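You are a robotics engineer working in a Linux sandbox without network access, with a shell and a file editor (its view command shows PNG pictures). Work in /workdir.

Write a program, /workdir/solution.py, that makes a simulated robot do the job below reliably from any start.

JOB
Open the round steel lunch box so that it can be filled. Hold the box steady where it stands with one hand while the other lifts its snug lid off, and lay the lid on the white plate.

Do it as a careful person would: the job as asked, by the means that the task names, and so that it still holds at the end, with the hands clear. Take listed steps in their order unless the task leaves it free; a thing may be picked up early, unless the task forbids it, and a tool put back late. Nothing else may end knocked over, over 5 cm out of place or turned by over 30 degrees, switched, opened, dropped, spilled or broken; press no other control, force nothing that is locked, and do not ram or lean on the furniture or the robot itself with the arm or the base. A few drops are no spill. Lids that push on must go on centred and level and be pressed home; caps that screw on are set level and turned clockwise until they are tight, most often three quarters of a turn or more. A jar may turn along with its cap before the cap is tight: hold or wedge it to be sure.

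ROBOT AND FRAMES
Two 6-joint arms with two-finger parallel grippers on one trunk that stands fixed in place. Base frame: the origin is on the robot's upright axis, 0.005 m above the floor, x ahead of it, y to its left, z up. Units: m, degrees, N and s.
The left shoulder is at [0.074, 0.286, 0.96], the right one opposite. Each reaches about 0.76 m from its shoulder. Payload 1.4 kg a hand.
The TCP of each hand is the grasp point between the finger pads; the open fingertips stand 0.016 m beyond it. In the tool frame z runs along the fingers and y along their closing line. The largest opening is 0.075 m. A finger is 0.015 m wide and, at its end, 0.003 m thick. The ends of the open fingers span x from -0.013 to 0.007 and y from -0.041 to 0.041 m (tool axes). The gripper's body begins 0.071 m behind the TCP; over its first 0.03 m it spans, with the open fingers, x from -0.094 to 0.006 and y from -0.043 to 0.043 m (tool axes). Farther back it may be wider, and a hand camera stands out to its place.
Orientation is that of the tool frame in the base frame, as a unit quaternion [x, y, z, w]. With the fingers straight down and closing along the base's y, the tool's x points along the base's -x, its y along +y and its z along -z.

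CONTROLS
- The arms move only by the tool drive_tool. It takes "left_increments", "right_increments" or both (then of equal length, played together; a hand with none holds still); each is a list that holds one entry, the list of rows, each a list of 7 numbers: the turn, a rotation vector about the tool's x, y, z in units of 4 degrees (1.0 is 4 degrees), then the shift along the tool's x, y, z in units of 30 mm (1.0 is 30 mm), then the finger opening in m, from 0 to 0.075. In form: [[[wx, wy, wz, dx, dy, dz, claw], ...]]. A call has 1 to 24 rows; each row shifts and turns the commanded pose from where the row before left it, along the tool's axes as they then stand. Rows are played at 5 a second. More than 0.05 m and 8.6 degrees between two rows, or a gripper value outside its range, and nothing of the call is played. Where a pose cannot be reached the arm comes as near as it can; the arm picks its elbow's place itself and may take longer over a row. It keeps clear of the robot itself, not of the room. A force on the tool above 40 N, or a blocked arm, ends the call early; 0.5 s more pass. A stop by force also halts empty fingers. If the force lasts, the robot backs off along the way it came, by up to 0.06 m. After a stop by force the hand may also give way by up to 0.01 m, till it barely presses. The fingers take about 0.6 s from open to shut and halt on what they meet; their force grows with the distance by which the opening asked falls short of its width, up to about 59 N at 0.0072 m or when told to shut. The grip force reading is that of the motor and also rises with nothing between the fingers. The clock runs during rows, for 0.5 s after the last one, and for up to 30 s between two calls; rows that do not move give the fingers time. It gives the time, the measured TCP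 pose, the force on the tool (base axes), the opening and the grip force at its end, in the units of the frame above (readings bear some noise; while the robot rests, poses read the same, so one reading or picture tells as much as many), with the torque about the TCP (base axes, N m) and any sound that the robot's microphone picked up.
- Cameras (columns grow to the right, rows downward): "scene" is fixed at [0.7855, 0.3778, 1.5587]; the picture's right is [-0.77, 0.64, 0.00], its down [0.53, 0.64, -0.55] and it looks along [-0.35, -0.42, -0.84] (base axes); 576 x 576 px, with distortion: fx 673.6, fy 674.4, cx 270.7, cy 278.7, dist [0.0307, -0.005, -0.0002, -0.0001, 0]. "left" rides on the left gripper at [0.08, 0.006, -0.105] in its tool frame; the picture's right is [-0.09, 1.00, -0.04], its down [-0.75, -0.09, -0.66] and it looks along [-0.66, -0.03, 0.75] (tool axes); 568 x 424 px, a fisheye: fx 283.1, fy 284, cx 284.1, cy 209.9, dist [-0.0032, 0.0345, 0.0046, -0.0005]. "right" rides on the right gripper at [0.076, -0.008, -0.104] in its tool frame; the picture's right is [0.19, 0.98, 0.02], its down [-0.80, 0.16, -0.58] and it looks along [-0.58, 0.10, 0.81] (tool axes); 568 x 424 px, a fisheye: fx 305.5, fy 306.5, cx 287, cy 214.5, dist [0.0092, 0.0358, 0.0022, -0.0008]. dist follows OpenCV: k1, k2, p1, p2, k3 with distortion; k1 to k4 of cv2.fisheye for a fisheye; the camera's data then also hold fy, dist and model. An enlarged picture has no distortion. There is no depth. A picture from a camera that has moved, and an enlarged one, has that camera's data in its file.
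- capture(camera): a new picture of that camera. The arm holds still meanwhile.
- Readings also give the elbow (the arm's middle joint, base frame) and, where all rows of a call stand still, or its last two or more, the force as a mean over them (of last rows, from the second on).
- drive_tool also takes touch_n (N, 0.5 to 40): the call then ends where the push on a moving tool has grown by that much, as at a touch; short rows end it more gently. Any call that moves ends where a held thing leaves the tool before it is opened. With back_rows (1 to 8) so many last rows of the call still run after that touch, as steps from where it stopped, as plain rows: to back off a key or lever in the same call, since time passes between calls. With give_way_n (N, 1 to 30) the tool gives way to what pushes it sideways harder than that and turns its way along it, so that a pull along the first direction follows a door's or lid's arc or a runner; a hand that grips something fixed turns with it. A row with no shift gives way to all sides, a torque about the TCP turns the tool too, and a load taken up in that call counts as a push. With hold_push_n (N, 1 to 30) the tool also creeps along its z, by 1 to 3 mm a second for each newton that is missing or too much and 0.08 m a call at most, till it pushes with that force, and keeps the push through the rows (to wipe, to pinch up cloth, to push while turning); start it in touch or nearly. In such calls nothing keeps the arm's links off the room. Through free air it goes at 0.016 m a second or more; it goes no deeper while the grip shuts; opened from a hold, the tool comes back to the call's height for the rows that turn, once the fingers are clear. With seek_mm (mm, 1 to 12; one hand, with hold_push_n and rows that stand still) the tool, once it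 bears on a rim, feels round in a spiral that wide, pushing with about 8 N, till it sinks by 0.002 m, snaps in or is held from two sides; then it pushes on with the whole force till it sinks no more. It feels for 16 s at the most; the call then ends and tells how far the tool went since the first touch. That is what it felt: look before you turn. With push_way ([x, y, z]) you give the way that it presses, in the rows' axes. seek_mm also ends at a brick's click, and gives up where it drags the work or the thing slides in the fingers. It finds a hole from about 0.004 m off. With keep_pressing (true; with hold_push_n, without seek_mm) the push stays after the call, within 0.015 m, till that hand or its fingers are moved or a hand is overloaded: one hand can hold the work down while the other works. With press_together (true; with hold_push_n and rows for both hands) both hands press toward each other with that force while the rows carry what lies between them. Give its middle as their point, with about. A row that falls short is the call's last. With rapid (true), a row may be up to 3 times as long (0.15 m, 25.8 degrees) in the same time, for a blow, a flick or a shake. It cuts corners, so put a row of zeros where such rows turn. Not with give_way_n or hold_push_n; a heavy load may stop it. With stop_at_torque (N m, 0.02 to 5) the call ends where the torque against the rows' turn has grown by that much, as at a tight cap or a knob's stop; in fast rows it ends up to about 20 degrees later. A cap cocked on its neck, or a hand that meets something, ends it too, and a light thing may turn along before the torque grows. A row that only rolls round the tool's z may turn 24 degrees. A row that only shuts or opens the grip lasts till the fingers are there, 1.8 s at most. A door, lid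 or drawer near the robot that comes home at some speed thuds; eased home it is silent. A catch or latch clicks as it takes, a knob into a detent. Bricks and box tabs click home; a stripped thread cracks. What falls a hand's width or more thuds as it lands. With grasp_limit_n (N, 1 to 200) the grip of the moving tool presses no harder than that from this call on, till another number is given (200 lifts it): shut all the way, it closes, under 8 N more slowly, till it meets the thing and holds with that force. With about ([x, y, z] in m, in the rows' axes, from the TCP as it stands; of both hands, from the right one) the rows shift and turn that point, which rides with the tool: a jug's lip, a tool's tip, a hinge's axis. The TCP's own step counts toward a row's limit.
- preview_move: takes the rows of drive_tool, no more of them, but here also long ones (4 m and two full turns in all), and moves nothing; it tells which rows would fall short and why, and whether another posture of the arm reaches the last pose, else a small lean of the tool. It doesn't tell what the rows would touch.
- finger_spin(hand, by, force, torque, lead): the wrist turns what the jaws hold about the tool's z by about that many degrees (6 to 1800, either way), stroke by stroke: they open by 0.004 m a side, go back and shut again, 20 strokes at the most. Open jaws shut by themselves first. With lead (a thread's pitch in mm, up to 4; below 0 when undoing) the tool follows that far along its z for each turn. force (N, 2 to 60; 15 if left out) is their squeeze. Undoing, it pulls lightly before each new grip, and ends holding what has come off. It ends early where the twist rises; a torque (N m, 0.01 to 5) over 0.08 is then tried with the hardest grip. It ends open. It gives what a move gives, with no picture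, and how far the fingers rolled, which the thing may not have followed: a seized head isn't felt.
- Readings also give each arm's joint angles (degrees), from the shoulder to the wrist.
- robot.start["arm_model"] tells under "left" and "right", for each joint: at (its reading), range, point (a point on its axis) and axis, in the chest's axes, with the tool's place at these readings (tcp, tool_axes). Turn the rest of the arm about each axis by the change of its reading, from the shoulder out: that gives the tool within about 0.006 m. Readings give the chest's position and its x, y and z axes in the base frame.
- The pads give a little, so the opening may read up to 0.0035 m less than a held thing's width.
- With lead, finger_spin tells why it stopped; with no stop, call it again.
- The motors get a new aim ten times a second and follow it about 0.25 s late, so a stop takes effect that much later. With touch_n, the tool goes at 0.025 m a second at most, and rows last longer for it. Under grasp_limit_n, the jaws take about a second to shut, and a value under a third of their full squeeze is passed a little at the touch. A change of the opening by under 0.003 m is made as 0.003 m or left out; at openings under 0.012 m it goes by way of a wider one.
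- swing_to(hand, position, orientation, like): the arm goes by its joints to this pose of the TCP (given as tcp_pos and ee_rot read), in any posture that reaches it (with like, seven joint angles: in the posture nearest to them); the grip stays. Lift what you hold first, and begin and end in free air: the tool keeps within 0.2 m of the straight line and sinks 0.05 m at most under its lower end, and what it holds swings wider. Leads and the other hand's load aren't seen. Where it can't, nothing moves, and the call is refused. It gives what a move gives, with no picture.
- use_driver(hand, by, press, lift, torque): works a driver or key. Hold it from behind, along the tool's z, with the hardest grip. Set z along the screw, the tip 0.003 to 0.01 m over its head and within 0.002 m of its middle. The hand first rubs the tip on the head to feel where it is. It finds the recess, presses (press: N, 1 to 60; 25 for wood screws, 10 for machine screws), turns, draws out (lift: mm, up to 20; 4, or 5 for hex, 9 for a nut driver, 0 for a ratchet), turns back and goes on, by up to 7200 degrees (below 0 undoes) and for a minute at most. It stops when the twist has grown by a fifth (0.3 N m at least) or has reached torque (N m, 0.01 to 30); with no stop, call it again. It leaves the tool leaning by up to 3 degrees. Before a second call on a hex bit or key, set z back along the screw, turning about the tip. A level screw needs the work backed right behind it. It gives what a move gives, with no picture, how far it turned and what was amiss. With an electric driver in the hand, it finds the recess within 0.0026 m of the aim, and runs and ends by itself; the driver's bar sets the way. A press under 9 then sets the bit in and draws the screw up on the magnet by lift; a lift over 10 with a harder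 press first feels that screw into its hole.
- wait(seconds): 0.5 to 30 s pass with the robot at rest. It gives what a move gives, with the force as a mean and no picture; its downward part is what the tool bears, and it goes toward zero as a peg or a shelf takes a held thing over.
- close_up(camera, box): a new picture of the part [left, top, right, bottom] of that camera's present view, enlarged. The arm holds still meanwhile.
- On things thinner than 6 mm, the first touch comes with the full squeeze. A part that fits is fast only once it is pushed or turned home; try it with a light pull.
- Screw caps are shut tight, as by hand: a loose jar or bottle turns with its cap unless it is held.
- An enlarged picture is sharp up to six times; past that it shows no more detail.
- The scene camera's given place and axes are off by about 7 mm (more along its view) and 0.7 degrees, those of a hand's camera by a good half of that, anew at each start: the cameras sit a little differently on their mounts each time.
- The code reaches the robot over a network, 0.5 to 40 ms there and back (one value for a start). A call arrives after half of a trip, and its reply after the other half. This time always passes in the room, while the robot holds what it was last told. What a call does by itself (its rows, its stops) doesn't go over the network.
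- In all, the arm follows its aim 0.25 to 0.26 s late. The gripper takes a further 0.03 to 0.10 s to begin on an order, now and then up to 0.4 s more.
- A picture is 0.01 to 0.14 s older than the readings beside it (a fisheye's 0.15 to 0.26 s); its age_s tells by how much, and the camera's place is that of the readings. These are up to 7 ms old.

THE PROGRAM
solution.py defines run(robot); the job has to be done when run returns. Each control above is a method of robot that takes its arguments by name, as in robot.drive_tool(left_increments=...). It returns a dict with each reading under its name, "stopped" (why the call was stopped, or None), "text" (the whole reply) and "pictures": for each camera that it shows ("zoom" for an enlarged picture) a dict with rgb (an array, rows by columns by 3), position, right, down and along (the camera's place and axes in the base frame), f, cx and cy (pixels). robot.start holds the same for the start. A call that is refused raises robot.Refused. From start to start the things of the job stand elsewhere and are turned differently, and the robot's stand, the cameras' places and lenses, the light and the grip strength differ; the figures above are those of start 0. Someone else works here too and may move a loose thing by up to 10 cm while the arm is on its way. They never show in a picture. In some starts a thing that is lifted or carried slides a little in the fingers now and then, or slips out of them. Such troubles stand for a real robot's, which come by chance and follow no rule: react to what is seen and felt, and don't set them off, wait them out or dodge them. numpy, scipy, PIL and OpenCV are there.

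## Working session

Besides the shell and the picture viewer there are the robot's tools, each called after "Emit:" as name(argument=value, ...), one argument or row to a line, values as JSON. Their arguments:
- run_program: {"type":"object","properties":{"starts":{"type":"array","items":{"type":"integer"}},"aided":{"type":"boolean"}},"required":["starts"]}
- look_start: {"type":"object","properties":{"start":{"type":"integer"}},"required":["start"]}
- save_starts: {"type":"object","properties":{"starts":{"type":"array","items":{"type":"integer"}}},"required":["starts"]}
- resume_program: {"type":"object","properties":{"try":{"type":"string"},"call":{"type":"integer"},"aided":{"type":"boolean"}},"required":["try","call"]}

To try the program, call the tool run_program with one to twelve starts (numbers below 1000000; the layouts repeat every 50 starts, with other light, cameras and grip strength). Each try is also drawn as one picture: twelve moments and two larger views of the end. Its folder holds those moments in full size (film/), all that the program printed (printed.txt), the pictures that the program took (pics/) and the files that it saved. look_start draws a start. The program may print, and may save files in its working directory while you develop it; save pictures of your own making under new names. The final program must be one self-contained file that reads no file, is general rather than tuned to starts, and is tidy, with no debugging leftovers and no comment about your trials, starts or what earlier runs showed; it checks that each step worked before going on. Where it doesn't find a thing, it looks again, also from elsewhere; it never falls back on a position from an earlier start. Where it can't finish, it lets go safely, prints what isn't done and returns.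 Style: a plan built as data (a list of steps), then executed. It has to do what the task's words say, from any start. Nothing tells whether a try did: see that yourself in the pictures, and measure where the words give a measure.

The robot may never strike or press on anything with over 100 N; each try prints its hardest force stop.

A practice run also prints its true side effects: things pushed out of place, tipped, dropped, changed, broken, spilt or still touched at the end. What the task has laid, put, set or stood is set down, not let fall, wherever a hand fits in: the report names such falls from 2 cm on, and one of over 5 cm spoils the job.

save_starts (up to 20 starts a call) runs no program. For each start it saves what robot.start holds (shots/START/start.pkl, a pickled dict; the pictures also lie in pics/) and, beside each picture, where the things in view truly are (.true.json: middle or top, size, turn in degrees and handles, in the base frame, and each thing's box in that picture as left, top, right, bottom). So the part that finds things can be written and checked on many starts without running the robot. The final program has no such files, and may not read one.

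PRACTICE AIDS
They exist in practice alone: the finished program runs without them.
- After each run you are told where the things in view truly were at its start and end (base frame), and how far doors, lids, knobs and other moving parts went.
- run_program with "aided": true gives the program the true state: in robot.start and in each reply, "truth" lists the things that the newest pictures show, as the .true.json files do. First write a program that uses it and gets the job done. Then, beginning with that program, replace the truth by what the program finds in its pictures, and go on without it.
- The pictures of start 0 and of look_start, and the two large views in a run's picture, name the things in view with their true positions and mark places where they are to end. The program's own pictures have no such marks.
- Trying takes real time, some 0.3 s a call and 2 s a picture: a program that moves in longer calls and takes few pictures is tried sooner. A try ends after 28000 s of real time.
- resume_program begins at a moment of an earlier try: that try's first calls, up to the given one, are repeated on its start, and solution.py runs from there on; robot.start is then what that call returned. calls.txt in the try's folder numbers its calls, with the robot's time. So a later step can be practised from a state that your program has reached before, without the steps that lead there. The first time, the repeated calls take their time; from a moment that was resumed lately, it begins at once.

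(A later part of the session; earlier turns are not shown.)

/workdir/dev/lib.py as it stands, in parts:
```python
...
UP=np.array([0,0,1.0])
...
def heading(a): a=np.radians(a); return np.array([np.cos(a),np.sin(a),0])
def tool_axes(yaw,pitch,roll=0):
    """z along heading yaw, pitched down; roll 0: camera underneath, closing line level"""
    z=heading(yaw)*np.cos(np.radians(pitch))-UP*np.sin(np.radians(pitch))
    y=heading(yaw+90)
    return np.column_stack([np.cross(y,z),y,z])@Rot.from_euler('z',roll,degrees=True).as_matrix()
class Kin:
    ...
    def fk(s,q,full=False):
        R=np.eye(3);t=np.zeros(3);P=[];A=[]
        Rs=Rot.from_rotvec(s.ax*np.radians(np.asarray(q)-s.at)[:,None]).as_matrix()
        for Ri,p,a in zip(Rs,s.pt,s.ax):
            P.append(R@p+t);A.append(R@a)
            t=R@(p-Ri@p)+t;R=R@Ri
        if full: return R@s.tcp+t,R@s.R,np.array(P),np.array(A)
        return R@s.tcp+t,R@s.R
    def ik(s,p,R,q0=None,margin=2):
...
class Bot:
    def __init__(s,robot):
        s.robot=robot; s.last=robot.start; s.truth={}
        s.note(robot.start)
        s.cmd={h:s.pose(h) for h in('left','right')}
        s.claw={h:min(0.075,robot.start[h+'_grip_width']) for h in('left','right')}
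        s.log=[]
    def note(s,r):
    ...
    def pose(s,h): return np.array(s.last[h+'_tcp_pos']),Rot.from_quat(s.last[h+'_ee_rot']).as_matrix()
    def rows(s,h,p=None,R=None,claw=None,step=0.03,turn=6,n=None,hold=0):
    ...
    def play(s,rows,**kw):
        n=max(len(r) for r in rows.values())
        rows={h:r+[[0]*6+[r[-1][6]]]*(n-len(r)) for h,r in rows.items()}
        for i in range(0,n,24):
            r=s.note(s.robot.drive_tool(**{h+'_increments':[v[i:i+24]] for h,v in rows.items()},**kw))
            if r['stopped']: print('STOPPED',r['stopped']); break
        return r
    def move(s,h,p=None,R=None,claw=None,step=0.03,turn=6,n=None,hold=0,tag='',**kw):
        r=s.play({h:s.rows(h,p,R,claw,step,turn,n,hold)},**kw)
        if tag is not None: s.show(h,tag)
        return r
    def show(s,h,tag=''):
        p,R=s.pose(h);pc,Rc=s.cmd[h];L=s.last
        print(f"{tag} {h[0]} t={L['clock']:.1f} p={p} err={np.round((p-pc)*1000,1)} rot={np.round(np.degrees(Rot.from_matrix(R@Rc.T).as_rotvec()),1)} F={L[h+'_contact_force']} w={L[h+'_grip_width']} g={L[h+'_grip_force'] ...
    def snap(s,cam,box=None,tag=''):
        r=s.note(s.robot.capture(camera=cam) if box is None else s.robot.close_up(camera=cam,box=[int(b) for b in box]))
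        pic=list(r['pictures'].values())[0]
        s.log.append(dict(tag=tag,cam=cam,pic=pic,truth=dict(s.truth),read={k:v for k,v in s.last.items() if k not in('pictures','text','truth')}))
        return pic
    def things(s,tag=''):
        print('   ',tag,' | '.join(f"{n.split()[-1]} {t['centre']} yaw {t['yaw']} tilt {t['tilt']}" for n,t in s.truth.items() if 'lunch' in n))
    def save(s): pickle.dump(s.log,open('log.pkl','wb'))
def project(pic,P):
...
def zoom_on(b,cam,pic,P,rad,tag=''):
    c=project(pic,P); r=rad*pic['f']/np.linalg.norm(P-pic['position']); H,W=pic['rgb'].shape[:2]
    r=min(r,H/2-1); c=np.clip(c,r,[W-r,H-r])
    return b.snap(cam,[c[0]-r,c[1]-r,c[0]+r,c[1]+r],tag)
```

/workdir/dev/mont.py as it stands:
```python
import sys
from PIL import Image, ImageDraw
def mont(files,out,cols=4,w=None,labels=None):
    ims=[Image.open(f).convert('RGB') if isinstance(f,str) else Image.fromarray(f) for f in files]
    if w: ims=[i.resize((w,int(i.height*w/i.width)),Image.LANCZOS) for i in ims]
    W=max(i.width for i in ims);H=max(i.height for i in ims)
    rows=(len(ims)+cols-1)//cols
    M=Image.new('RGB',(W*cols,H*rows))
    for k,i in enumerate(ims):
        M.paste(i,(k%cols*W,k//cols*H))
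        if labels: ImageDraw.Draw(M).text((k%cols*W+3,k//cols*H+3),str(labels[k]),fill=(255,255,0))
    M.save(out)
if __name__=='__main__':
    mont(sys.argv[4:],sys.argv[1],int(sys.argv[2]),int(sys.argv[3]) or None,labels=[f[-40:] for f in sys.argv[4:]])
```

```bash
cd /workdir/dev; cat > ov.py <<'E'
from lib import *
from mont import mont
import sys
def circ(c,r,n=90):
    a=np.linspace(0,2*np.pi,n); return np.asarray(c)+r*np.stack([np.cos(a),np.sin(a),0*a],1)
def draw(e):
    pic=e['pic']; im=pic['rgb'].copy(); T=e['truth']
    def dots(P,col):
        for u in project(pic,P):
            if np.abs(u).max()<2000: cv2.circle(im,(int(round(u[0])),int(round(u[1]))),1,col,-1)
    c=np.array(T['steel lunch box']['centre'])
    dots(circ(c+[0,0,.05],.055),(0,255,0)); dots(circ(c-[0,0,.05],.055),(0,255,0))
    for h in('left','right'):
        p=np.array(e['read'][h+'_tcp_pos']);R=Rot.from_quat(e['read'][h+'_ee_rot']).as_matrix();w=e['read'][h+'_grip_width']
        dots(np.array([[0,s*w/2,z] for s in(-1,1) for z in(0,0.016)])@R.T+p,(255,0,255))
        dots(np.array([[x,s*w/2,0.016] for s in(-1,1) for x in(-0.013,0.007)])@R.T+p,(0,255,255))
    return im
if __name__=='__main__':
    L=pickle.load(open(f'../runs/{sys.argv[1]}/log.pkl','rb'))
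    idx=[int(i) for i in sys.argv[2:]] or range(len(L))
    mont([draw(L[i]) for i in idx],'m1.png',min(3,len(idx)),labels=[f"{i} {L[i]['tag']}" for i in idx])
E
python3 ov.py 004_start0 0 4 7
```

```text
(no output)
```

View /workdir/dev/m1.png

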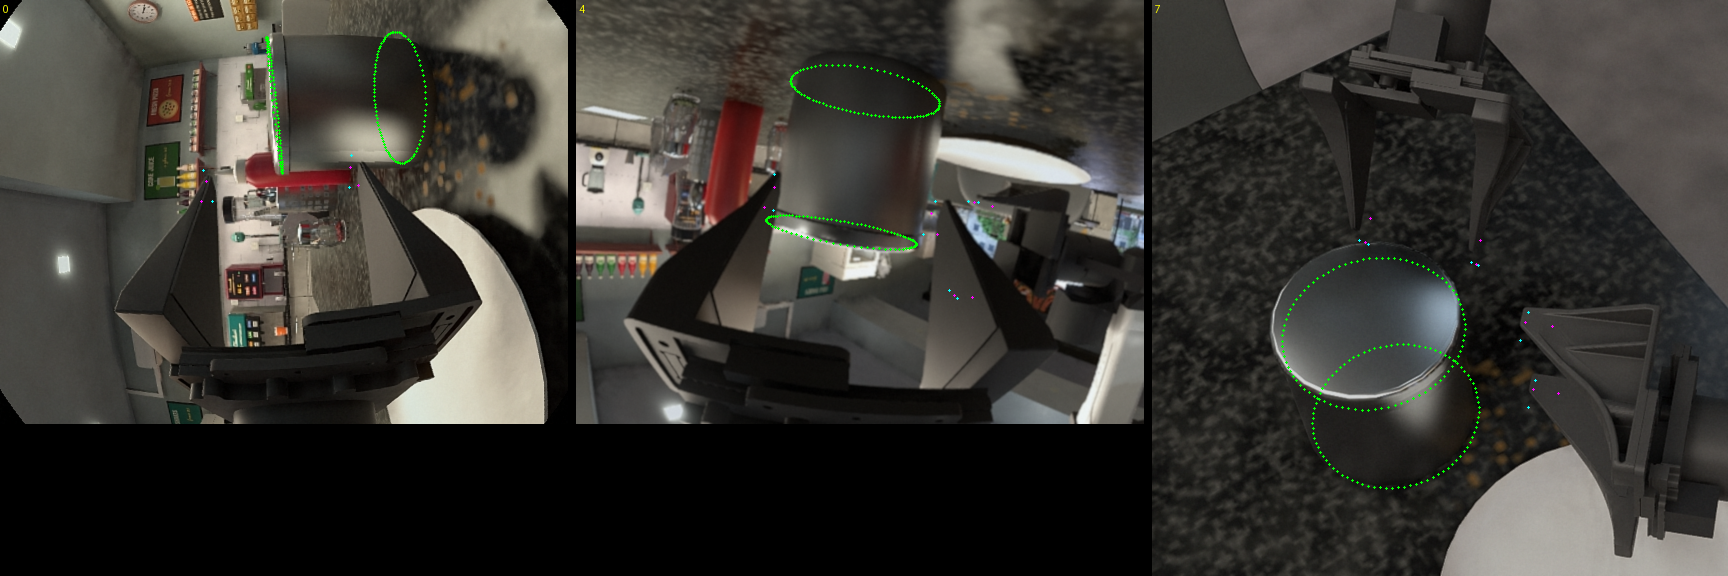

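```bash
cd /workdir; cat > dev/e3.py <<'E'
def run(robot):
    b=Bot(robot); S=robot.start['pictures']['scene']
    box=np.array(b.truth['steel lunch box']['centre']); rim=box+[0,0,0.05]
    yr=80; RR=tool_axes(yr,25)
    def atr(d,dz=0): return rim-heading(yr)*d+[0,0,-0.022+dz]-RR[:,2]*0.016
    RL=tool_axes(-80,15,-90); yl=-95
    def atl(d,dz=0,w=0.04): return rim-heading(yl)*d+[0,0,dz]-RL@[0,w/2,0.016]
    print(RL)
    b.play({'right':b.rows('right',atr(0.1,0.12),RR),'left':b.rows('left',atl(0.11,0.1),RL,0.04)})
    b.play({'right':b.rows('right',atr(0.07),RR,step=0.015),'left':b.rows('left',atl(0.085,-0.015),RL,step=0.015)})
    b.move('right',atr(0.038),step=0.004)
    L=b.snap('left'); b.things()
    def look(tag=''):
        c=project(L,P0); b.snap('left',[c[0]-70,c[1]-80,c[0]+70,c[1]+60],tag); b.things(); b.show('right','      ')
    P0=b.pose('left')[0]+b.pose('left')[1][:,2]*0.016
    for d in (0.06,0.05,0.04):
        b.move('left',atl(d,-0.015),step=0.003,tag=str(d)); look(str(d))
    b.move('left',claw=0.02,n=5,hold=1); look('w20')
    b.move('left',claw=0.0,n=5,hold=2); look('shut')
    for i in range(4):
        b.move('left',b.cmd['left'][0]+[0,0,0.012],step=0.003,tag='up'); look('up')
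    b.save()
E
cat dev/lib.py dev/e3.py > solution.py
cat > dev/v.py <<'E'
import sys,pickle,glob,os
sys.path.insert(0,os.path.dirname(__file__))
from mont import mont
# v.py run cols width idx...
d=sorted(glob.glob(f'/workdir/runs/{sys.argv[1] if sys.argv[1]!="-" else ""}*'))[-1]
L=pickle.load(open(d+'/log.pkl','rb'))
idx=[int(i) for i in sys.argv[4:]] or range(len(L))
mont([L[i]['pic']['rgb'] for i in idx],'/workdir/dev/m1.png',int(sys.argv[2]),int(sys.argv[3]),labels=[f"{i} {L[i]['tag']}" for i in idx])
E
```

```text
(no output)
```

Emit:
run_program(
  starts=[0],
  aided=true,
)

```text
start 0: the program ran to its end; ended at 25 s after 22 calls; force stops 0; side effects: none; picture: runs/006_start0/film.png
truly, at the start (base frame, m): steel lunch box middle [0.601, -0.083, 0.79], turned -58.0 degrees; snack plate middle [0.572, 0.115, 0.749], turned -5.0 degrees; lunch box lid middle [0.601, -0.083, 0.848], turned -58.0 degrees
truly, at the end (base frame, m): steel lunch box middle [0.604, -0.085, 0.79], turned -62.0 degrees; snack plate middle [0.572, 0.115, 0.749], turned -5.0 degrees; lunch box lid middle [0.604, -0.085, 0.848], turned -62.0 degrees; nozzle cap middle [0.832, -0.095, 0.927], turned 19.0 degrees; ketchup bottle middle [0.832, -0.095, 0.82], turned 19.0 degrees; jar cap middle [0.875, -0.168, 0.813], turned 170.0 degrees; oregano jar middle [0.875, -0.168, 0.771], turned 170.0 degrees; jar cap middle [0.893, 0.005, 0.813], turned 48.0 degrees; chilli flakes jar middle [0.893, 0.005, 0.771], turned 48.0 degrees; spoon middle [0.943, -0.104, 0.823], turned -134.0 degrees; fork middle [0.954, -0.057, 0.824], turned 106.0 degrees; cutlery holder middle [0.962, -0.084, 0.797], turned -34.0 degrees; spoon middle [0.988, -0.091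, 0.823], turned -14.0 degrees
[ 2.4 -1.2  7.9] rot=[ 0.4 -0.7  0.1] F=[-4.0, -1.2, 1.1] w=0.0751 g=0.1
0.04 l t=13.9 p=[ 0.608  -0.0208  0.8546] err=[ 5.3 12.2  6.1] rot=[-0.4 -0.1  0.8] F=[3.7, 1.1, 0.0] w=0.04 g=0.2
     box [0.602, -0.087, 0.79] yaw -60.0 tilt 0 | lid [0.602, -0.087, 0.848] yaw -60.0 tilt 0
       r t=13.9 p=[ 0.5949 -0.1367  0.8323] err=[ 3.  -2.   7.5] rot=[ 0.2 -0.6 -0.2] F=[-3.9, -0.5, 1.7] w=0.0751 g=0.1
 l t=15.9 p=[ 0.6084 -0.0216  0.8503] err=[ 5.7 11.4  1.8] rot=[ 0.  -0.   0.9] F=[-2.4, 3.3, 1.7] w=0.0202 g=0.0
     box [0.604, -0.09, 0.79] yaw -61.0 tilt 0 | lid [0.604, -0.09, 0.848] yaw -61.0 tilt 0
       r t=15.9 p=[ 0.5959 -0.1393  0.8317] err=[ 4.  -4.6  6.9] rot=[-0.2 -0.7 -0.5] F=[-3.0, -1.1, 1.6] w=0.0751 g=0.1
 l t=18.3 p=[ 0.6086 -0.0224  0.8512] err=[ 5.9 10.6  2.7] rot=[-0.1 -0.4  0.7] F=[-3.1, 2.8, 0.8] w=0.0104 g=49.9
     box [0.605, -0.091, 0.79] yaw -62.0 tilt 1 | lid [0.605, -0.092, 0.848] yaw -62.0 tilt 1
       r t=18.3 p=[ 0.5966 -0.1406  0.8313] err=[ 4.7 -5.9  6.5] rot=[-0.3 -0.6 -0.7] F=[-4.0, -2.0, 1.6] w=0.0751 g=0.0
up l t=19.9 p=[ 0.6088 -0.0226  0.8521] err=[ 6.1 10.4 -8.4] rot=[-0.3 -0.5  0.8] F=[1.7, 1.6, -2.2] w=0.0103 g=50.5
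     box [0.605, -0.091, 0.79] yaw -62.0 tilt 1 | lid [0.605, -0.092, 0.848] yaw -62.0 tilt 1
       r t=19.9 p=[ 0.5966 -0.1407  0.8312] err=[ 4.7 -6.   6.4] rot=[-0.4 -0.8 -0.7] F=[-2.3, -1.0, 1.6] w=0.0751 g=0.0
up l t=21.5 p=[ 0.6082 -0.0229  0.8592] err=[  5.5  10.1 -13.3] rot=[ 0.1 -0.5  0.7] F=[1.8, 1.0, -2.0] w=0.0099 g=47.9
     box [0.604, -0.088, 0.794] yaw -61.0 tilt 5 | lid [0.605, -0.092, 0.852] yaw -61.0 tilt 5
       r t=21.5 p=[ 0.5967 -0.141   0.8311] err=[ 4.8 -6.3  6.3] rot=[-0.4 -0.5 -0.7] F=[-2.8, -0.8, 2.1] w=0.0751 g=0.0
up l t=23.1 p=[ 0.6072 -0.0241  0.8667] err=[  4.5   8.9 -17.8] rot=[0.6 0.4 0.9] F=[1.0, 1.4, -3.3] w=0.0095 g=46.0
     box [0.602, -0.085, 0.798] yaw -60.0 tilt 9 | lid [0.606, -0.094, 0.855] yaw -60.0 tilt 9
       r t=23.1 p=[ 0.5966 -0.141   0.8308] err=[ 4.7 -6.3  6. ] rot=[-0.5 -0.6 -1. ] F=[-2.5, -0.5, 0.7] w=0.0751 g=0.1
STOPPED stopped in row 5 (left hand): the held thing left the tool; the commanded pose is now the measured one
up l t=25.1 p=[ 0.6038 -0.0317  0.8827] err=[  1.1   1.3 -13.8] rot=[0.3 0.4 0.1] F=[0.0, 0.7, 0.4] w=0.0 g=45.1
     box [0.604, -0.085, 0.79] yaw -62.0 tilt 0 | lid [0.604, -0.085, 0.848] yaw -62.0 tilt 0
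       r t=25.1 p=[ 0.5959 -0.1391  0.83  ] err=[ 4.  -4.4  5.2] rot=[-0.9 -0.4 -0.8] F=[0.3, -0.2, -0.2] w=0.0751 g=0.0
```

```bash
cd /workdir; python3 dev/v.py - 5 330
```

```text
(no output)
```

View /workdir/dev/m1.png

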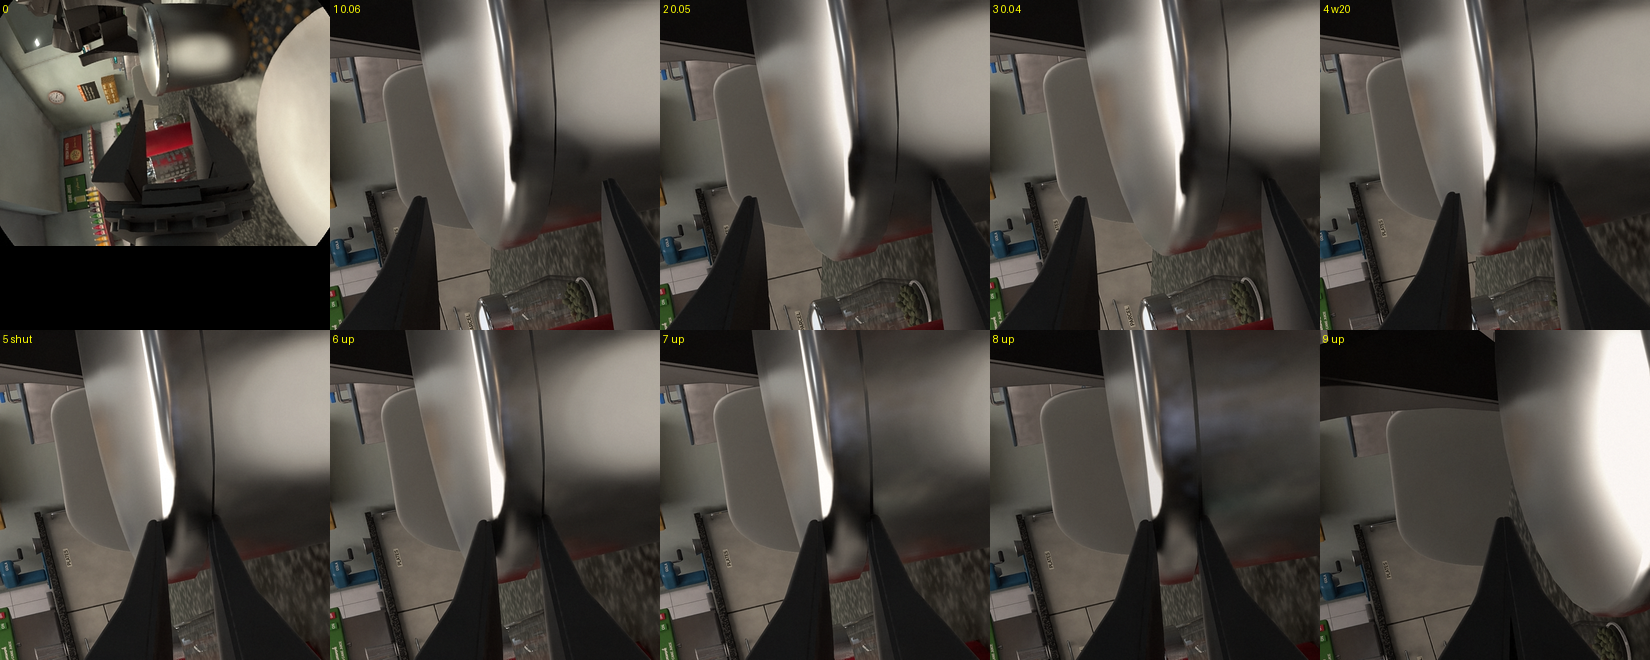

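```bash
cd /workdir; python3 - <<'E'
s=open('dev/lib.py').read()
s=s.replace("    def save(s):","""    def line(s,tag=''):
        L=s.last; o=f"{tag:7s}"
        for h in('left','right'):
            p,R=s.pose(h);pc,Rc=s.cmd[h]
            f=lambda v:','.join(f'{x:.0f}' for x in v)
            o+=f" {h[0].upper()} p {f(p*1000)} e {f((p-pc)*1000)} F {f(L[h+'_contact_force'])} w {L[h+'_grip_width']*1000:.1f} g {L[h+'_grip_force']:.0f} |"
        for n,t in s.truth.items():
            if 'lunch' in n: o+=f" {n.split()[-1]} {f(np.array(t['centre'])*1000)} y{t['yaw']:.0f} t{t['tilt']}"
        print(o)
    def save(s):""")
open('dev/lib.py','w').write(s)
E
cat > dev/e4.py <<'E'
def run(robot):
    b=Bot(robot); S=robot.start['pictures']['scene']
    box=np.array(b.truth['steel lunch box']['centre']); rim=box+[0,0,0.05]
    yr=80; RR=tool_axes(yr,25)
    def atr(d,dz=0): return rim-heading(yr)*d+[0,0,-0.022+dz]-RR[:,2]*0.016
    RL=tool_axes(-80,15,-90); yl=-95
    def atl(d,dz=0,w=0.04): return rim-heading(yl)*d+[0,0,dz]-RL@[0,w/2,0.016]
    b.play({'right':b.rows('right',atr(0.1,0.12),RR),'left':b.rows('left',atl(0.11,0.1),RL,0.04)})
    b.play({'right':b.rows('right',atr(0.07),RR,step=0.015),'left':b.rows('left',atl(0.085,-0.015),RL,step=0.015)})
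    b.move('right',atr(0.038),step=0.004,tag=None)
    L=b.snap('left')
    def look(tag=''):
        c=project(L,P0); b.snap('left',[c[0]-90,c[1]-120,c[0]+90,c[1]+60],tag); b.line(tag)
    P0=b.pose('left')[0]+b.pose('left')[1][:,2]*0.016
    def both(dl,dr,tag,cl=None,cr=None,n=5):
        b.play({'left':b.rows('left',b.cmd['left'][0]+dl,claw=cl,n=n),'right':b.rows('right',b.cmd['right'][0]+dr,claw=cr,n=n)}); look(tag)
    b.move('left',atl(0.05,-0.015),step=0.003,tag=None)
    u=heading(-98)
    both(u*0.01,-u*0.01,'in')
    both(0,0,'shut',cl=0,n=10)
    both(u*0.015,-u*0.015,'in')
    both(u*0.015,-u*0.015-UP*0.02,'in dn')
    both(0,-UP*0.02,'dn')
    for i in range(7):
        both(UP*0.01,-UP*0.005,'up')
        if b.last['stopped']: break
    zoom_on(b,'scene',S,rim,0.13)
    b.save()
E
cat dev/lib.py dev/e4.py > solution.py
```

```text
(no output)
```

Emit:
run_program(
  starts=[0],
  aided=true,
)

```text
start 0: the program ran to its end; ended at 32 s after 22 calls; force stops 0; side effects: tiffin was pushed out of place; tiffin/cap is still touched; picture: runs/007_start0/film.png
truly, at the start (base frame, m): steel lunch box middle [0.601, -0.083, 0.79], turned -58.0 degrees; snack plate middle [0.572, 0.115, 0.749], turned -5.0 degrees; lunch box lid middle [0.601, -0.083, 0.848], turned -58.0 degrees
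truly, at the end (base frame, m): steel lunch box middle [0.628, -0.082, 0.804], turned -64.0 degrees; snack plate middle [0.572, 0.115, 0.749], turned -5.0 degrees; lunch box lid middle [0.625, -0.101, 0.86], turned -64.0 degrees; nozzle cap middle [0.832, -0.095, 0.927], turned 19.0 degrees; ketchup bottle middle [0.832, -0.095, 0.82], turned 19.0 degrees; jar cap middle [0.875, -0.168, 0.813], turned 170.0 degrees; oregano jar middle [0.875, -0.168, 0.771], turned 170.0 degrees; jar cap middle [0.893, 0.005, 0.813], turned 48.0 degrees; chilli flakes jar middle [0.893, 0.005, 0.771], turned 48.0 degrees; spoon middle [0.943, -0.104, 0.823], turned -134.0 degrees; fork middle [0.954, -0.057, 0.824], turned 106.0 degrees; cutlery holder middle [0.962, -0.084, 0.797], turned -34.0 degrees; spoon middle [0.988, -0.091, 0.823], turned -14.0 degrees; fan of folded napkins middle [1.047, -0.051, 0.8], turned 85.0 degrees; napkin holder middle [1.054, -0.074, 0.78], turned 85.0 degrees; fan of folded napkins middle [1.06, -0.097, 0.805], turned 85.0 degrees
in      L p 607,-20,853 e 5,13,5 F -3,4,1 w 40.0 g 0 | R p 595,-134,830 e 1,-9,6 F -1,-2,2 w 75.1 g 0 | box 603,-85,790 y-60 t0 lid 603,-85,848 y-60 t0
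shut    L p 609,-20,851 e 7,13,3 F -6,4,2 w 10.4 g 52 | R p 598,-137,829 e 5,-12,5 F -2,-1,1 w 75.1 g 0 | box 608,-88,790 y-62 t1 lid 608,-89,849 y-62 t1
in      L p 614,-23,855 e 14,25,6 F -3,8,2 w 10.1 g 50 | R p 601,-136,830 e 6,-26,5 F -2,-8,3 w 75.1 g 0 | box 611,-88,792 y-63 t3 lid 613,-90,851 y-63 t3
in dn   L p 625,-25,858 e 27,38,10 F -4,11,3 w 9.7 g 48 | R p 609,-134,826 e 11,-38,21 F -3,-12,7 w 75.1 g 0 | box 619,-86,795 y-66 t5 lid 623,-91,852 y-66 t5
dn      L p 629,-22,858 e 31,41,10 F -1,10,2 w 9.7 g 47 | R p 612,-130,820 e 15,-35,36 F -7,-12,11 w 75.1 g 0 | box 623,-84,794 y-67 t5 lid 626,-88,852 y-67 t5
up      L p 629,-22,859 e 31,41,0 F 1,9,0 w 9.7 g 48 | R p 613,-130,816 e 16,-35,36 F -9,-12,10 w 75.1 g 0 | box 624,-83,794 y-67 t5 lid 626,-88,852 y-67 t5
up      L p 630,-22,863 e 32,41,-6 F 16,4,-4 w 9.7 g 48 | R p 614,-128,808 e 17,-33,33 F -9,-11,9 w 75.1 g 0 | box 626,-82,796 y-67 t7 lid 627,-88,853 y-67 t7
STOPPED stopped in row 5 (left hand): the held thing left the tool; the commanded pose is now the measured one
up      L p 626,-28,879 e 28,34,0 F -0,1,0 w 0.0 g 45 | R p 616,-130,790 e 18,-35,20 F 2,-1,-0 w 75.1 g 0 | box 628,-82,804 y-64 t19 lid 625,-101,860 y-64 t19
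```

```bash
cd /workdir; python3 dev/v.py - 5 300
```

```text
(no output)
```

View /workdir/dev/m1.png

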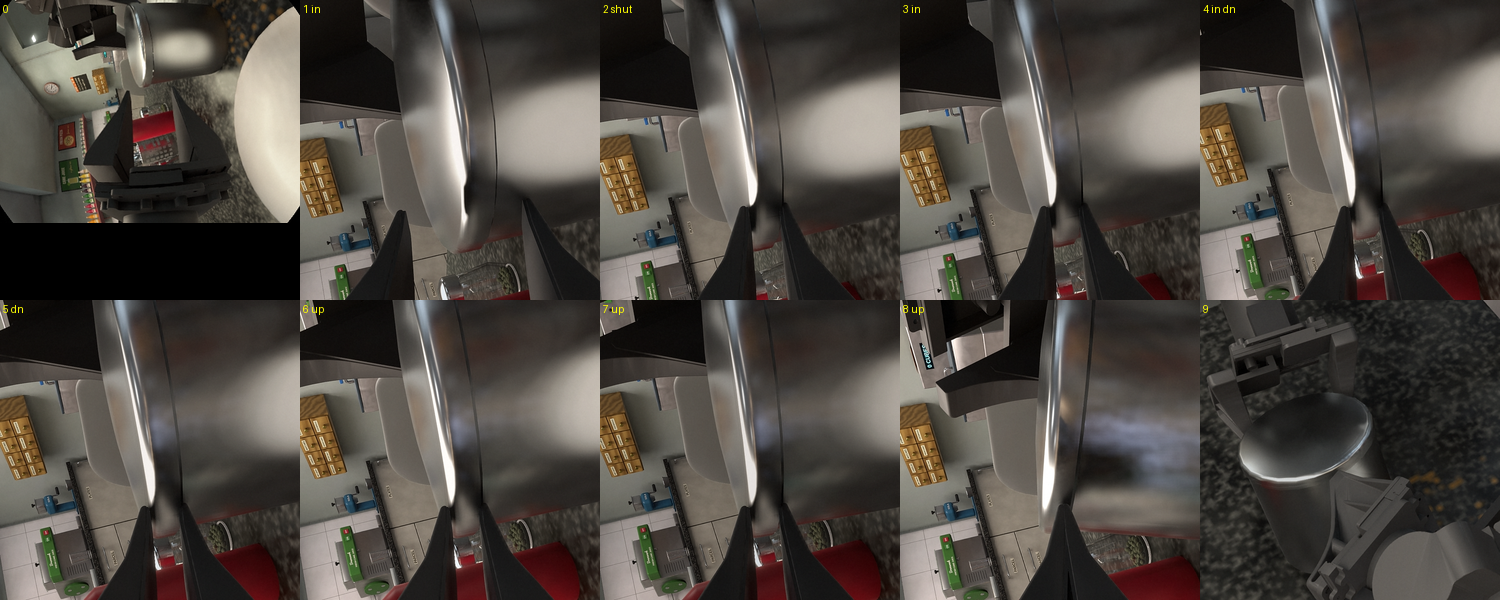

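```bash
cd /workdir; python3 - <<'E'
s=open('dev/lib.py').read()
s=s.replace("""            if r['stopped']: print('STOPPED',r['stopped']); break
""","""            if r['stopped']:
                print('STOPPED',r['stopped'])
                if 'now the measured' in r['stopped']:
                    for h in rows: s.cmd[h]=s.pose(h)
                break
        s.calls.append(dict(cmd=dict(s.cmd),read={k:v for k,v in r.items() if k not in('pictures','text','truth')}))
""").replace("s.log=[]","s.log=[];s.calls=[];s.kin={h:Kin(robot.start,h) for h in('left','right')}")
s=s.replace("def save(s): pickle.dump(s.log,open('log.pkl','wb'))","def q(s,h): return np.array(s.last[h+'_joint angles'])[[0,1,3,4,5,6]]\n    def save(s): pickle.dump(s.log,open('log.pkl','wb'));pickle.dump(s.calls,open('calls.pkl','wb'))")
open('dev/lib.py','w').write(s)
E
cat > dev/e5.py <<'E'
def run(robot):
    b=Bot(robot); S=robot.start['pictures']['scene']
    box=np.array(b.truth['steel lunch box']['centre']); rim=box+[0,0,0.05]
    yr=80; RR=tool_axes(yr,20)
    def atr(d,dz=0): return rim-heading(yr)*d+[0,0,-0.016+dz]-RR[:,2]*0.016
    RL=tool_axes(-80,-3,-90); yl=-95
    def atl(d,dz=0,w=0.0): return rim-heading(yl)*d+[0,0,dz]-RL@[0,w/2,0.016]
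    b.play({'right':b.rows('right',atr(0.1,0.12),RR),'left':b.rows('left',atl(0.11,0.1),RL,0.0)})
    b.play({'right':b.rows('right',atr(0.07),RR,step=0.015),'left':b.rows('left',atl(0.085,-0.02),RL,step=0.015)})
    b.move('right',atr(0.038),step=0.004,tag=None)
    L=b.snap('left')
    def look(tag=''):
        c=project(L,P0); b.snap('left',[c[0]-70,c[1]-90,c[0]+70,c[1]+50],tag); b.line(tag)
    P0=b.pose('left')[0]+b.pose('left')[1][:,2]*0.016
    def both(dl,dr,tag,cl=None,cr=None,n=5):
        b.play({'left':b.rows('left',b.cmd['left'][0]+dl,claw=cl,n=n,hold=3),'right':b.rows('right',b.cmd['right'][0]+dr,claw=cr,n=n,hold=3)}); look(tag)
    b.move('left',atl(0.05,-0.02),step=0.003,tag=None)
    u=heading(-125); v=heading(110)
    both(u*0.015,v*0.015,'in')
    both(u*0.015,v*0.015,'in')
    both(u*0.015,v*0.015,'in')
    for w in (0.006,0.012,0.016,0.02,0.024,0.03):
        both(UP*0.004,0,'open',cl=w)
        if b.last['stopped']: break
    zoom_on(b,'scene',S,rim,0.13)
    b.save()
E
cat dev/lib.py dev/e5.py > solution.py
cat > dev/kid.py <<'E'
from lib import *
import glob,sys
d=sorted(glob.glob('/workdir/runs/*'))[-1]
st=pickle.load(open('/workdir/shots/%s/start.pkl'%d.split('start')[-1],'rb'))
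C=pickle.load(open(d+'/calls.pkl','rb'))
for h in('left','right'):
    K=Kin(st,h);D=[];T=[]
    for c in C:
        r=c['read'];q=np.array(r[h+'_joint angles'])[K.k]
        q1,_=K.ik(np.array(r[h+'_tcp_pos']),Rot.from_quat(r[h+'_ee_rot']).as_matrix(),q,0)
        qc,e=K.ik(*c['cmd'][h],q,0)
        p,R,P,A=K.fk(q,True)
        tau=-(np.cross(A,p-P)@r[h+'_contact_force']+A@r[h+'_wrist_torque'])
        D.append(np.radians(qc-q));T.append(tau)
        if len(D) in(3,7,10):print(h,np.round(qc-q,1),np.round(tau,2),round(e,4),np.abs(q1-q).max().round(2),q)
    D=np.array(D);T=np.array(T); k=(D*T).sum(0)/(D*D).sum(0);print(k,(T-D*k).std(0))
E
```

```text
(no output)
```

Emit:
run_program(
  starts=[0],
  aided=true,
)

```text
start 0: the program ran to its end; ended at 32 s after 24 calls; force stops 0; side effects: tiffin is still touched; tiffin/cap is still touched; picture: runs/008_start0/film.png
truly, at the start (base frame, m): steel lunch box middle [0.601, -0.083, 0.79], turned -58.0 degrees; snack plate middle [0.572, 0.115, 0.749], turned -5.0 degrees; lunch box lid middle [0.601, -0.083, 0.848], turned -58.0 degrees
truly, at the end (base frame, m): steel lunch box middle [0.603, -0.085, 0.79], turned -62.0 degrees; snack plate middle [0.572, 0.115, 0.749], turned -5.0 degrees; lunch box lid middle [0.603, -0.085, 0.851], turned -62.0 degrees; ketchup bottle middle [0.832, -0.095, 0.82], turned 19.0 degrees; nozzle cap middle [0.832, -0.095, 0.927], turned 19.0 degrees; jar cap middle [0.875, -0.168, 0.813], turned 170.0 degrees; jar cap middle [0.893, 0.005, 0.813], turned 48.0 degrees; oregano jar middle [0.875, -0.168, 0.771], turned 170.0 degrees; chilli flakes jar middle [0.893, 0.005, 0.771], turned 48.0 degrees; spoon middle [0.943, -0.104, 0.823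], turned -134.0 degrees; cutlery holder middle [0.962, -0.084, 0.797], turned -34.0 degrees; spoon middle [0.988, -0.091, 0.823], turned -14.0 degrees; fan of folded napkins middle [1.047, -0.051, 0.8], turned 85.0 degrees
in      L p 601,-15,818 e 7,15,-1 F 2,3,-1 w 0.0 g 45 | R p 593,-133,829 e 6,-11,-0 F 4,-4,-1 w 75.1 g 0 | box 601,-85,790 y-59 t0 lid 601,-85,848 y-59 t0
in      L p 600,-16,818 e 15,26,-1 F 1,6,1 w 0.0 g 45 | R p 591,-131,829 e 10,-24,-1 F 5,-6,-0 w 75.1 g 0 | box 601,-85,790 y-60 t0 lid 601,-85,848 y-60 t0
in      L p 601,-17,818 e 24,38,-1 F 8,8,-3 w 0.0 g 45 | R p 590,-130,829 e 13,-37,-1 F 3,-11,1 w 75.1 g 0 | box 601,-84,790 y-62 t0 lid 601,-84,848 y-62 t0
open    L p 601,-17,821 e 24,37,-2 F 8,8,-3 w 5.0 g 0 | R p 591,-130,828 e 14,-37,-1 F 2,-9,2 w 75.1 g 0 | box 602,-85,790 y-62 t0 lid 602,-85,848 y-62 t0
open    L p 601,-17,823 e 24,37,-4 F -4,10,1 w 11.9 g 0 | R p 591,-130,828 e 14,-37,-1 F 3,-9,1 w 75.1 g 0 | box 602,-85,790 y-62 t0 lid 602,-85,848 y-62 t0
open    L p 601,-17,824 e 24,38,-7 F 8,7,-4 w 14.8 g 0 | R p 591,-130,828 e 14,-37,-1 F 3,-10,1 w 75.1 g 0 | box 602,-85,790 y-62 t0 lid 602,-85,848 y-62 t0
open    L p 600,-17,824 e 23,37,-11 F 5,8,-4 w 20.3 g 0 | R p 591,-130,828 e 15,-37,-1 F 2,-10,2 w 75.1 g 0 | box 603,-85,790 y-62 t0 lid 603,-85,848 y-62 t0
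open    L p 600,-17,825 e 23,37,-14 F 9,7,-6 w 23.6 g 0 | R p 591,-130,828 e 15,-37,-1 F 3,-9,1 w 75.1 g 0 | box 603,-85,790 y-62 t0 lid 603,-85,848 y-62 t1
open    L p 599,-17,828 e 22,37,-16 F 7,7,-5 w 30.4 g 0 | R p 591,-130,828 e 15,-37,-1 F 2,-10,1 w 75.1 g 0 | box 603,-85,790 y-62 t0 lid 603,-85,851 y-62 t4
```

```bash
cd /workdir; python3 dev/v.py - 5 300 1 2 3 4 5 6 7 8 9 10; cd dev; python3 kid.py
```

```text
left [ 0.3  0.6 -0.1 -0.1  0.4 -0.4] [-0.92  1.01  0.32  0.45  1.08 -0.14] 0.0001 0.16 [ 11.   95.7  38.8 -53.2  21.   98. ]
left [ 4.  -0.8  0.9  0.6 -0.1 -0.9] [ 6.69 -0.9  -0.2  -0.45 -1.27  0.09] 0.0001 0.09 [ 15.   93.   46.5 -56.3  29.3  96.3]
left [ 3.9 -0.7 -0.4  1.1 -1.1 -0.2] [ 6.19 -1.3  -0.38 -0.49 -1.2   0.18] 0.0001 0.18 [ 15.1  90.2  50.5 -56.9  30.3  95.6]
[86.716  97.8876  8.8747 -7.948  66.2214  2.8174] [1.0097 0.7711 0.567  0.5371 0.7758 0.1808]
right [ 0.1  0.4  0.4 -0.6  0.4  0.5] [-0.36  0.43 -0.02 -0.16  0.28 -0.1 ] 0.0001 0.23 [  2.8  57.1  71.9  19.3  23.3 -56.7]
right [ 3.7  0.1  0.6 -1.9 -1.2  1.2] [ 6.23  0.97  1.12  0.56 -1.13  0.35] 0.0 0.13 [  4.1  53.8  80.6   6.6  27.8 -47.9]
right [ 3.6  0.1  0.6 -1.7 -1.6  1. ] [ 6.    0.92  1.02  0.46 -1.14  0.24] 0.0 0.17 [  4.2  53.8  80.6   6.4  28.2 -47.7]
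[ 87.8659  22.4995  76.0463 -14.9521  33.2272  11.0788] [0.992  0.5541 0.5315 0.5735 0.4171 0.1777]
```

View /workdir/dev/m1.png

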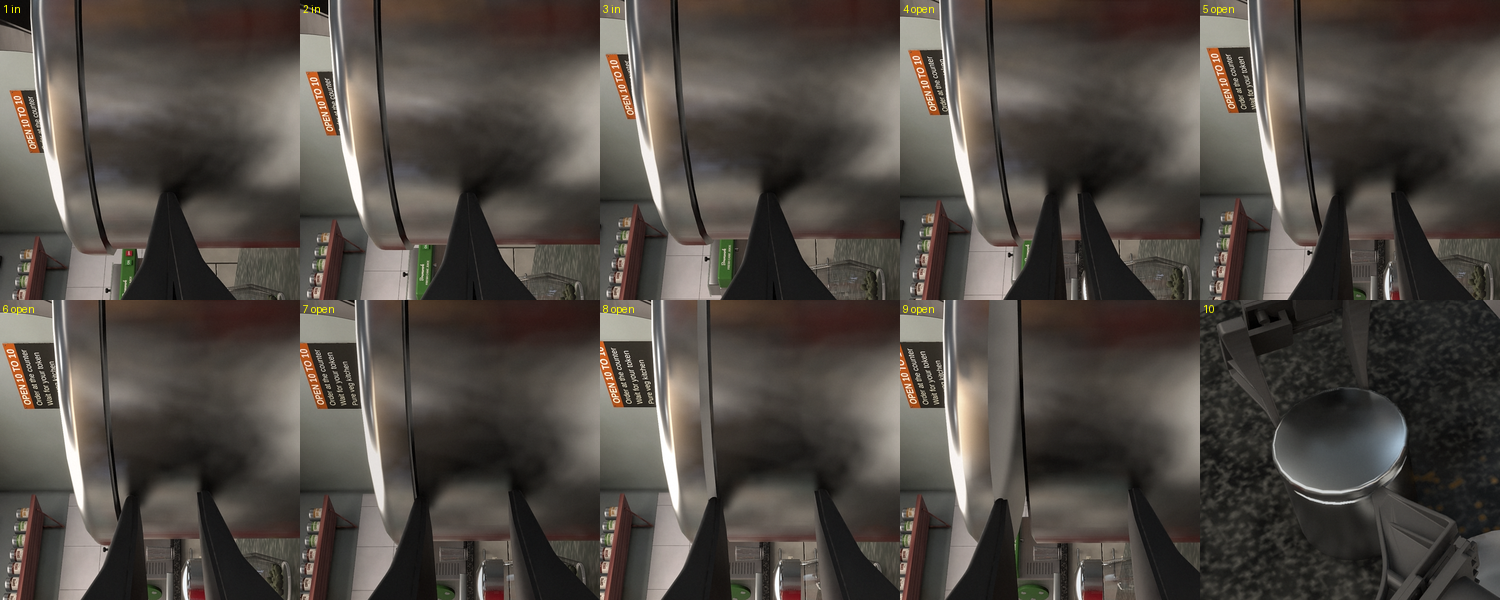

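```bash
cd /workdir; cat > dev/e6.py <<'E'
def run(robot):
    b=Bot(robot); S=robot.start['pictures']['scene']
    box=np.array(b.truth['steel lunch box']['centre']); rim=box+[0,0,0.05]
    plate=np.array(b.truth['snack plate']['centre'])
    yr=80; RR=tool_axes(yr,20)
    def atr(d,dz=0): return rim-heading(yr)*d+[0,0,-0.016+dz]-RR[:,2]*0.016
    RL=tool_axes(-80,-3,-90); yl=-95
    def atl(d,dz=0,w=0.0): return rim-heading(yl)*d+[0,0,dz]-RL@[0,w/2,0.016]
    b.play({'right':b.rows('right',atr(0.1,0.12),RR),'left':b.rows('left',atl(0.11,0.1),RL,0.0)})
    b.play({'right':b.rows('right',atr(0.07),RR,step=0.015),'left':b.rows('left',atl(0.085,-0.02),RL,step=0.015)})
    b.move('right',atr(0.038),step=0.004,tag=None)
    L=b.snap('left')
    def look(tag=''):
        c=project(L,P0); b.snap('left',[c[0]-100,c[1]-130,c[0]+100,c[1]+70],tag); b.line(tag)
    P0=b.pose('left')[0]+b.pose('left')[1][:,2]*0.016
    def both(dl,dr,tag,cl=None,cr=None,n=5):
        b.play({'left':b.rows('left',b.cmd['left'][0]+dl,claw=cl,n=n),'right':b.rows('right',b.cmd['right'][0]+dr,claw=cr,n=n)})
        if tag: look(tag)
    b.move('left',atl(0.05,-0.02),step=0.003,tag=None)
    u=heading(-125); v=heading(110)
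    both(u*0.045,v*0.045,'',n=10)
    both(UP*0.02,0,'open',cl=0.03,n=15)
    both(-UP*0.02,0,'close',cl=0.015,n=8)
    both(-u*0.045,-v*0.045,'relax',n=10)
    b.move('left',atl(0.08,-0.02),step=0.005,tag=None)
    RL=tool_axes(-80,20,-90)
    b.move('left',atl(0.08,-0.012,0.035),RL,0.035,step=0.005,tag=None)
    b.move('left',atl(0.043,-0.012,0.035),RL,step=0.004,tag=None); look('in')
    both(0,0,'shut',cl=0,n=10)
    both(UP*0.012,0,'up')
    both(-heading(-80)*0.028,0,'out',n=10)
    both(-UP*0.012,0,'',cl=0.03,n=10)
    p,R=b.cmd['left']; R2=tool_axes(-80,0,-90)
    b.move('left',p+R[:,2]*0.016-R2[:,2]*0.016,R2,tag=None); look('level')
    both(heading(-80)*0.022,0,'deep',n=8)
    both(0,0,'shut',cl=0,n=10)
    both(UP*0.06,0,'up',n=10)
    zoom_on(b,'scene',S,rim,0.16)
    b.snap('right')
    pic=b.snap('right'); zoom_on(b,'scene',S,plate,0.16)
    b.save()
E
cat dev/lib.py dev/e6.py > solution.py
```

```text
(no output)
```

Emit:
run_program(
  starts=[0],
  aided=true,
)

```text
start 0: the program ran to its end; ended at 48 s after 35 calls; force stops 0; side effects: none; picture: runs/009_start0/film.png
truly, at the start (base frame, m): steel lunch box middle [0.601, -0.083, 0.79], turned -58.0 degrees; snack plate middle [0.572, 0.115, 0.749], turned -5.0 degrees; lunch box lid middle [0.601, -0.083, 0.848], turned -58.0 degrees
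truly, at the end (base frame, m): steel lunch box middle [0.601, -0.091, 0.79], turned -70.0 degrees; snack plate middle [0.571, 0.117, 0.749], turned -5.0 degrees; lunch box lid middle [0.601, -0.091, 0.848], turned -70.0 degrees; nozzle cap middle [0.832, -0.095, 0.927], turned 19.0 degrees; ketchup bottle middle [0.832, -0.095, 0.82], turned 19.0 degrees; jar cap middle [0.875, -0.168, 0.813], turned 170.0 degrees; oregano jar middle [0.875, -0.168, 0.771], turned 170.0 degrees; jar cap middle [0.893, 0.005, 0.813], turned 48.0 degrees; chilli flakes jar middle [0.893, 0.005, 0.771], turned 48.0 degrees; spoon middle [0.943, -0.104, 0.823], turned -134.0 degrees; fork middle [0.954, -0.057, 0.824], turned 106.0 degrees; cutlery holder middle [0.962, -0.084, 0.797], turned -34.0 degrees; spoon middle [0.988, -0.091, 0.823], turned -14.0 degrees
open    L p 601,-17,820 e 24,38,-19 F 7,8,-6 w 29.7 g 0 | R p 593,-129,828 e 17,-36,-2 F 2,-9,1 w 75.1 g 0 | box 605,-84,790 y-62 t0 lid 605,-84,848 y-62 t0
close   L p 600,-18,817 e 24,37,-2 F -3,11,3 w 14.8 g 0 | R p 594,-129,827 e 18,-36,-2 F 3,-10,2 w 75.1 g 0 | box 606,-84,790 y-62 t0 lid 606,-84,848 y-62 t0
relax   L p 603,-18,821 e 0,-0,2 F -10,2,4 w 14.8 g 0 | R p 594,-138,830 e 2,-3,0 F -6,1,0 w 75.1 g 0 | box 604,-88,790 y-62 t0 lid 604,-88,848 y-62 t0
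in      L p 604,-26,853 e 1,6,3 F -9,4,2 w 34.7 g 0 | R p 594,-138,830 e 2,-3,0 F -6,1,0 w 75.1 g 0 | box 604,-89,790 y-63 t0 lid 604,-89,848 y-63 t0
shut    L p 608,-27,857 e 5,4,7 F 5,1,1 w 10.8 g 59 | R p 596,-143,830 e 4,-8,0 F -6,-1,1 w 75.1 g 0 | box 604,-93,792 y-64 t3 lid 606,-95,850 y-64 t3
up      L p 608,-27,858 e 4,4,-3 F 4,1,-2 w 10.6 g 59 | R p 596,-143,830 e 4,-8,0 F -7,-0,1 w 75.1 g 0 | box 604,-92,793 y-64 t3 lid 606,-95,851 y-64 t3
out     L p 600,-10,865 e 1,-7,3 F 14,-4,-2 w 9.9 g 59 | R p 592,-138,831 e 0,-3,2 F -5,0,1 w 75.1 g 0 | box 594,-76,796 y-62 t7 lid 597,-83,854 y-62 t7
level   L p 601,-4,849 e 2,-2,4 F -8,2,4 w 29.7 g 0 | R p 592,-138,831 e 0,-3,2 F -6,1,2 w 75.1 g 0 | box 595,-77,790 y-65 t0 lid 595,-77,848 y-65 t0
deep    L p 608,-15,851 e 6,9,6 F -14,6,6 w 29.7 g 0 | R p 592,-138,831 e 0,-3,2 F -5,-1,1 w 75.1 g 0 | box 599,-86,790 y-70 t0 lid 599,-86,848 y-70 t0
STOPPED stopped in row 8 (left hand): the held thing left the tool; the commanded pose is now the measured one
shut    L p 608,-16,843 e 0,0,0 F -0,0,-0 w 6.3 g 0 | R p 592,-140,831 e 0,0,0 F -0,-0,1 w 75.1 g 0 | box 601,-91,790 y-70 t0 lid 601,-91,848 y-70 t0
up      L p 608,-15,894 e -1,0,-9 F 8,-1,-4 w 0.0 g 42 | R p 592,-140,831 e 0,-0,0 F 0,0,-1 w 75.1 g 0 | box 601,-91,790 y-70 t0 lid 601,-91,848 y-70 t0
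```

```bash
cd /workdir; python3 dev/v.py - 6 280 1 2 4 5 6 7 8 9 10 11 12 13
```

```text
(no output)
```

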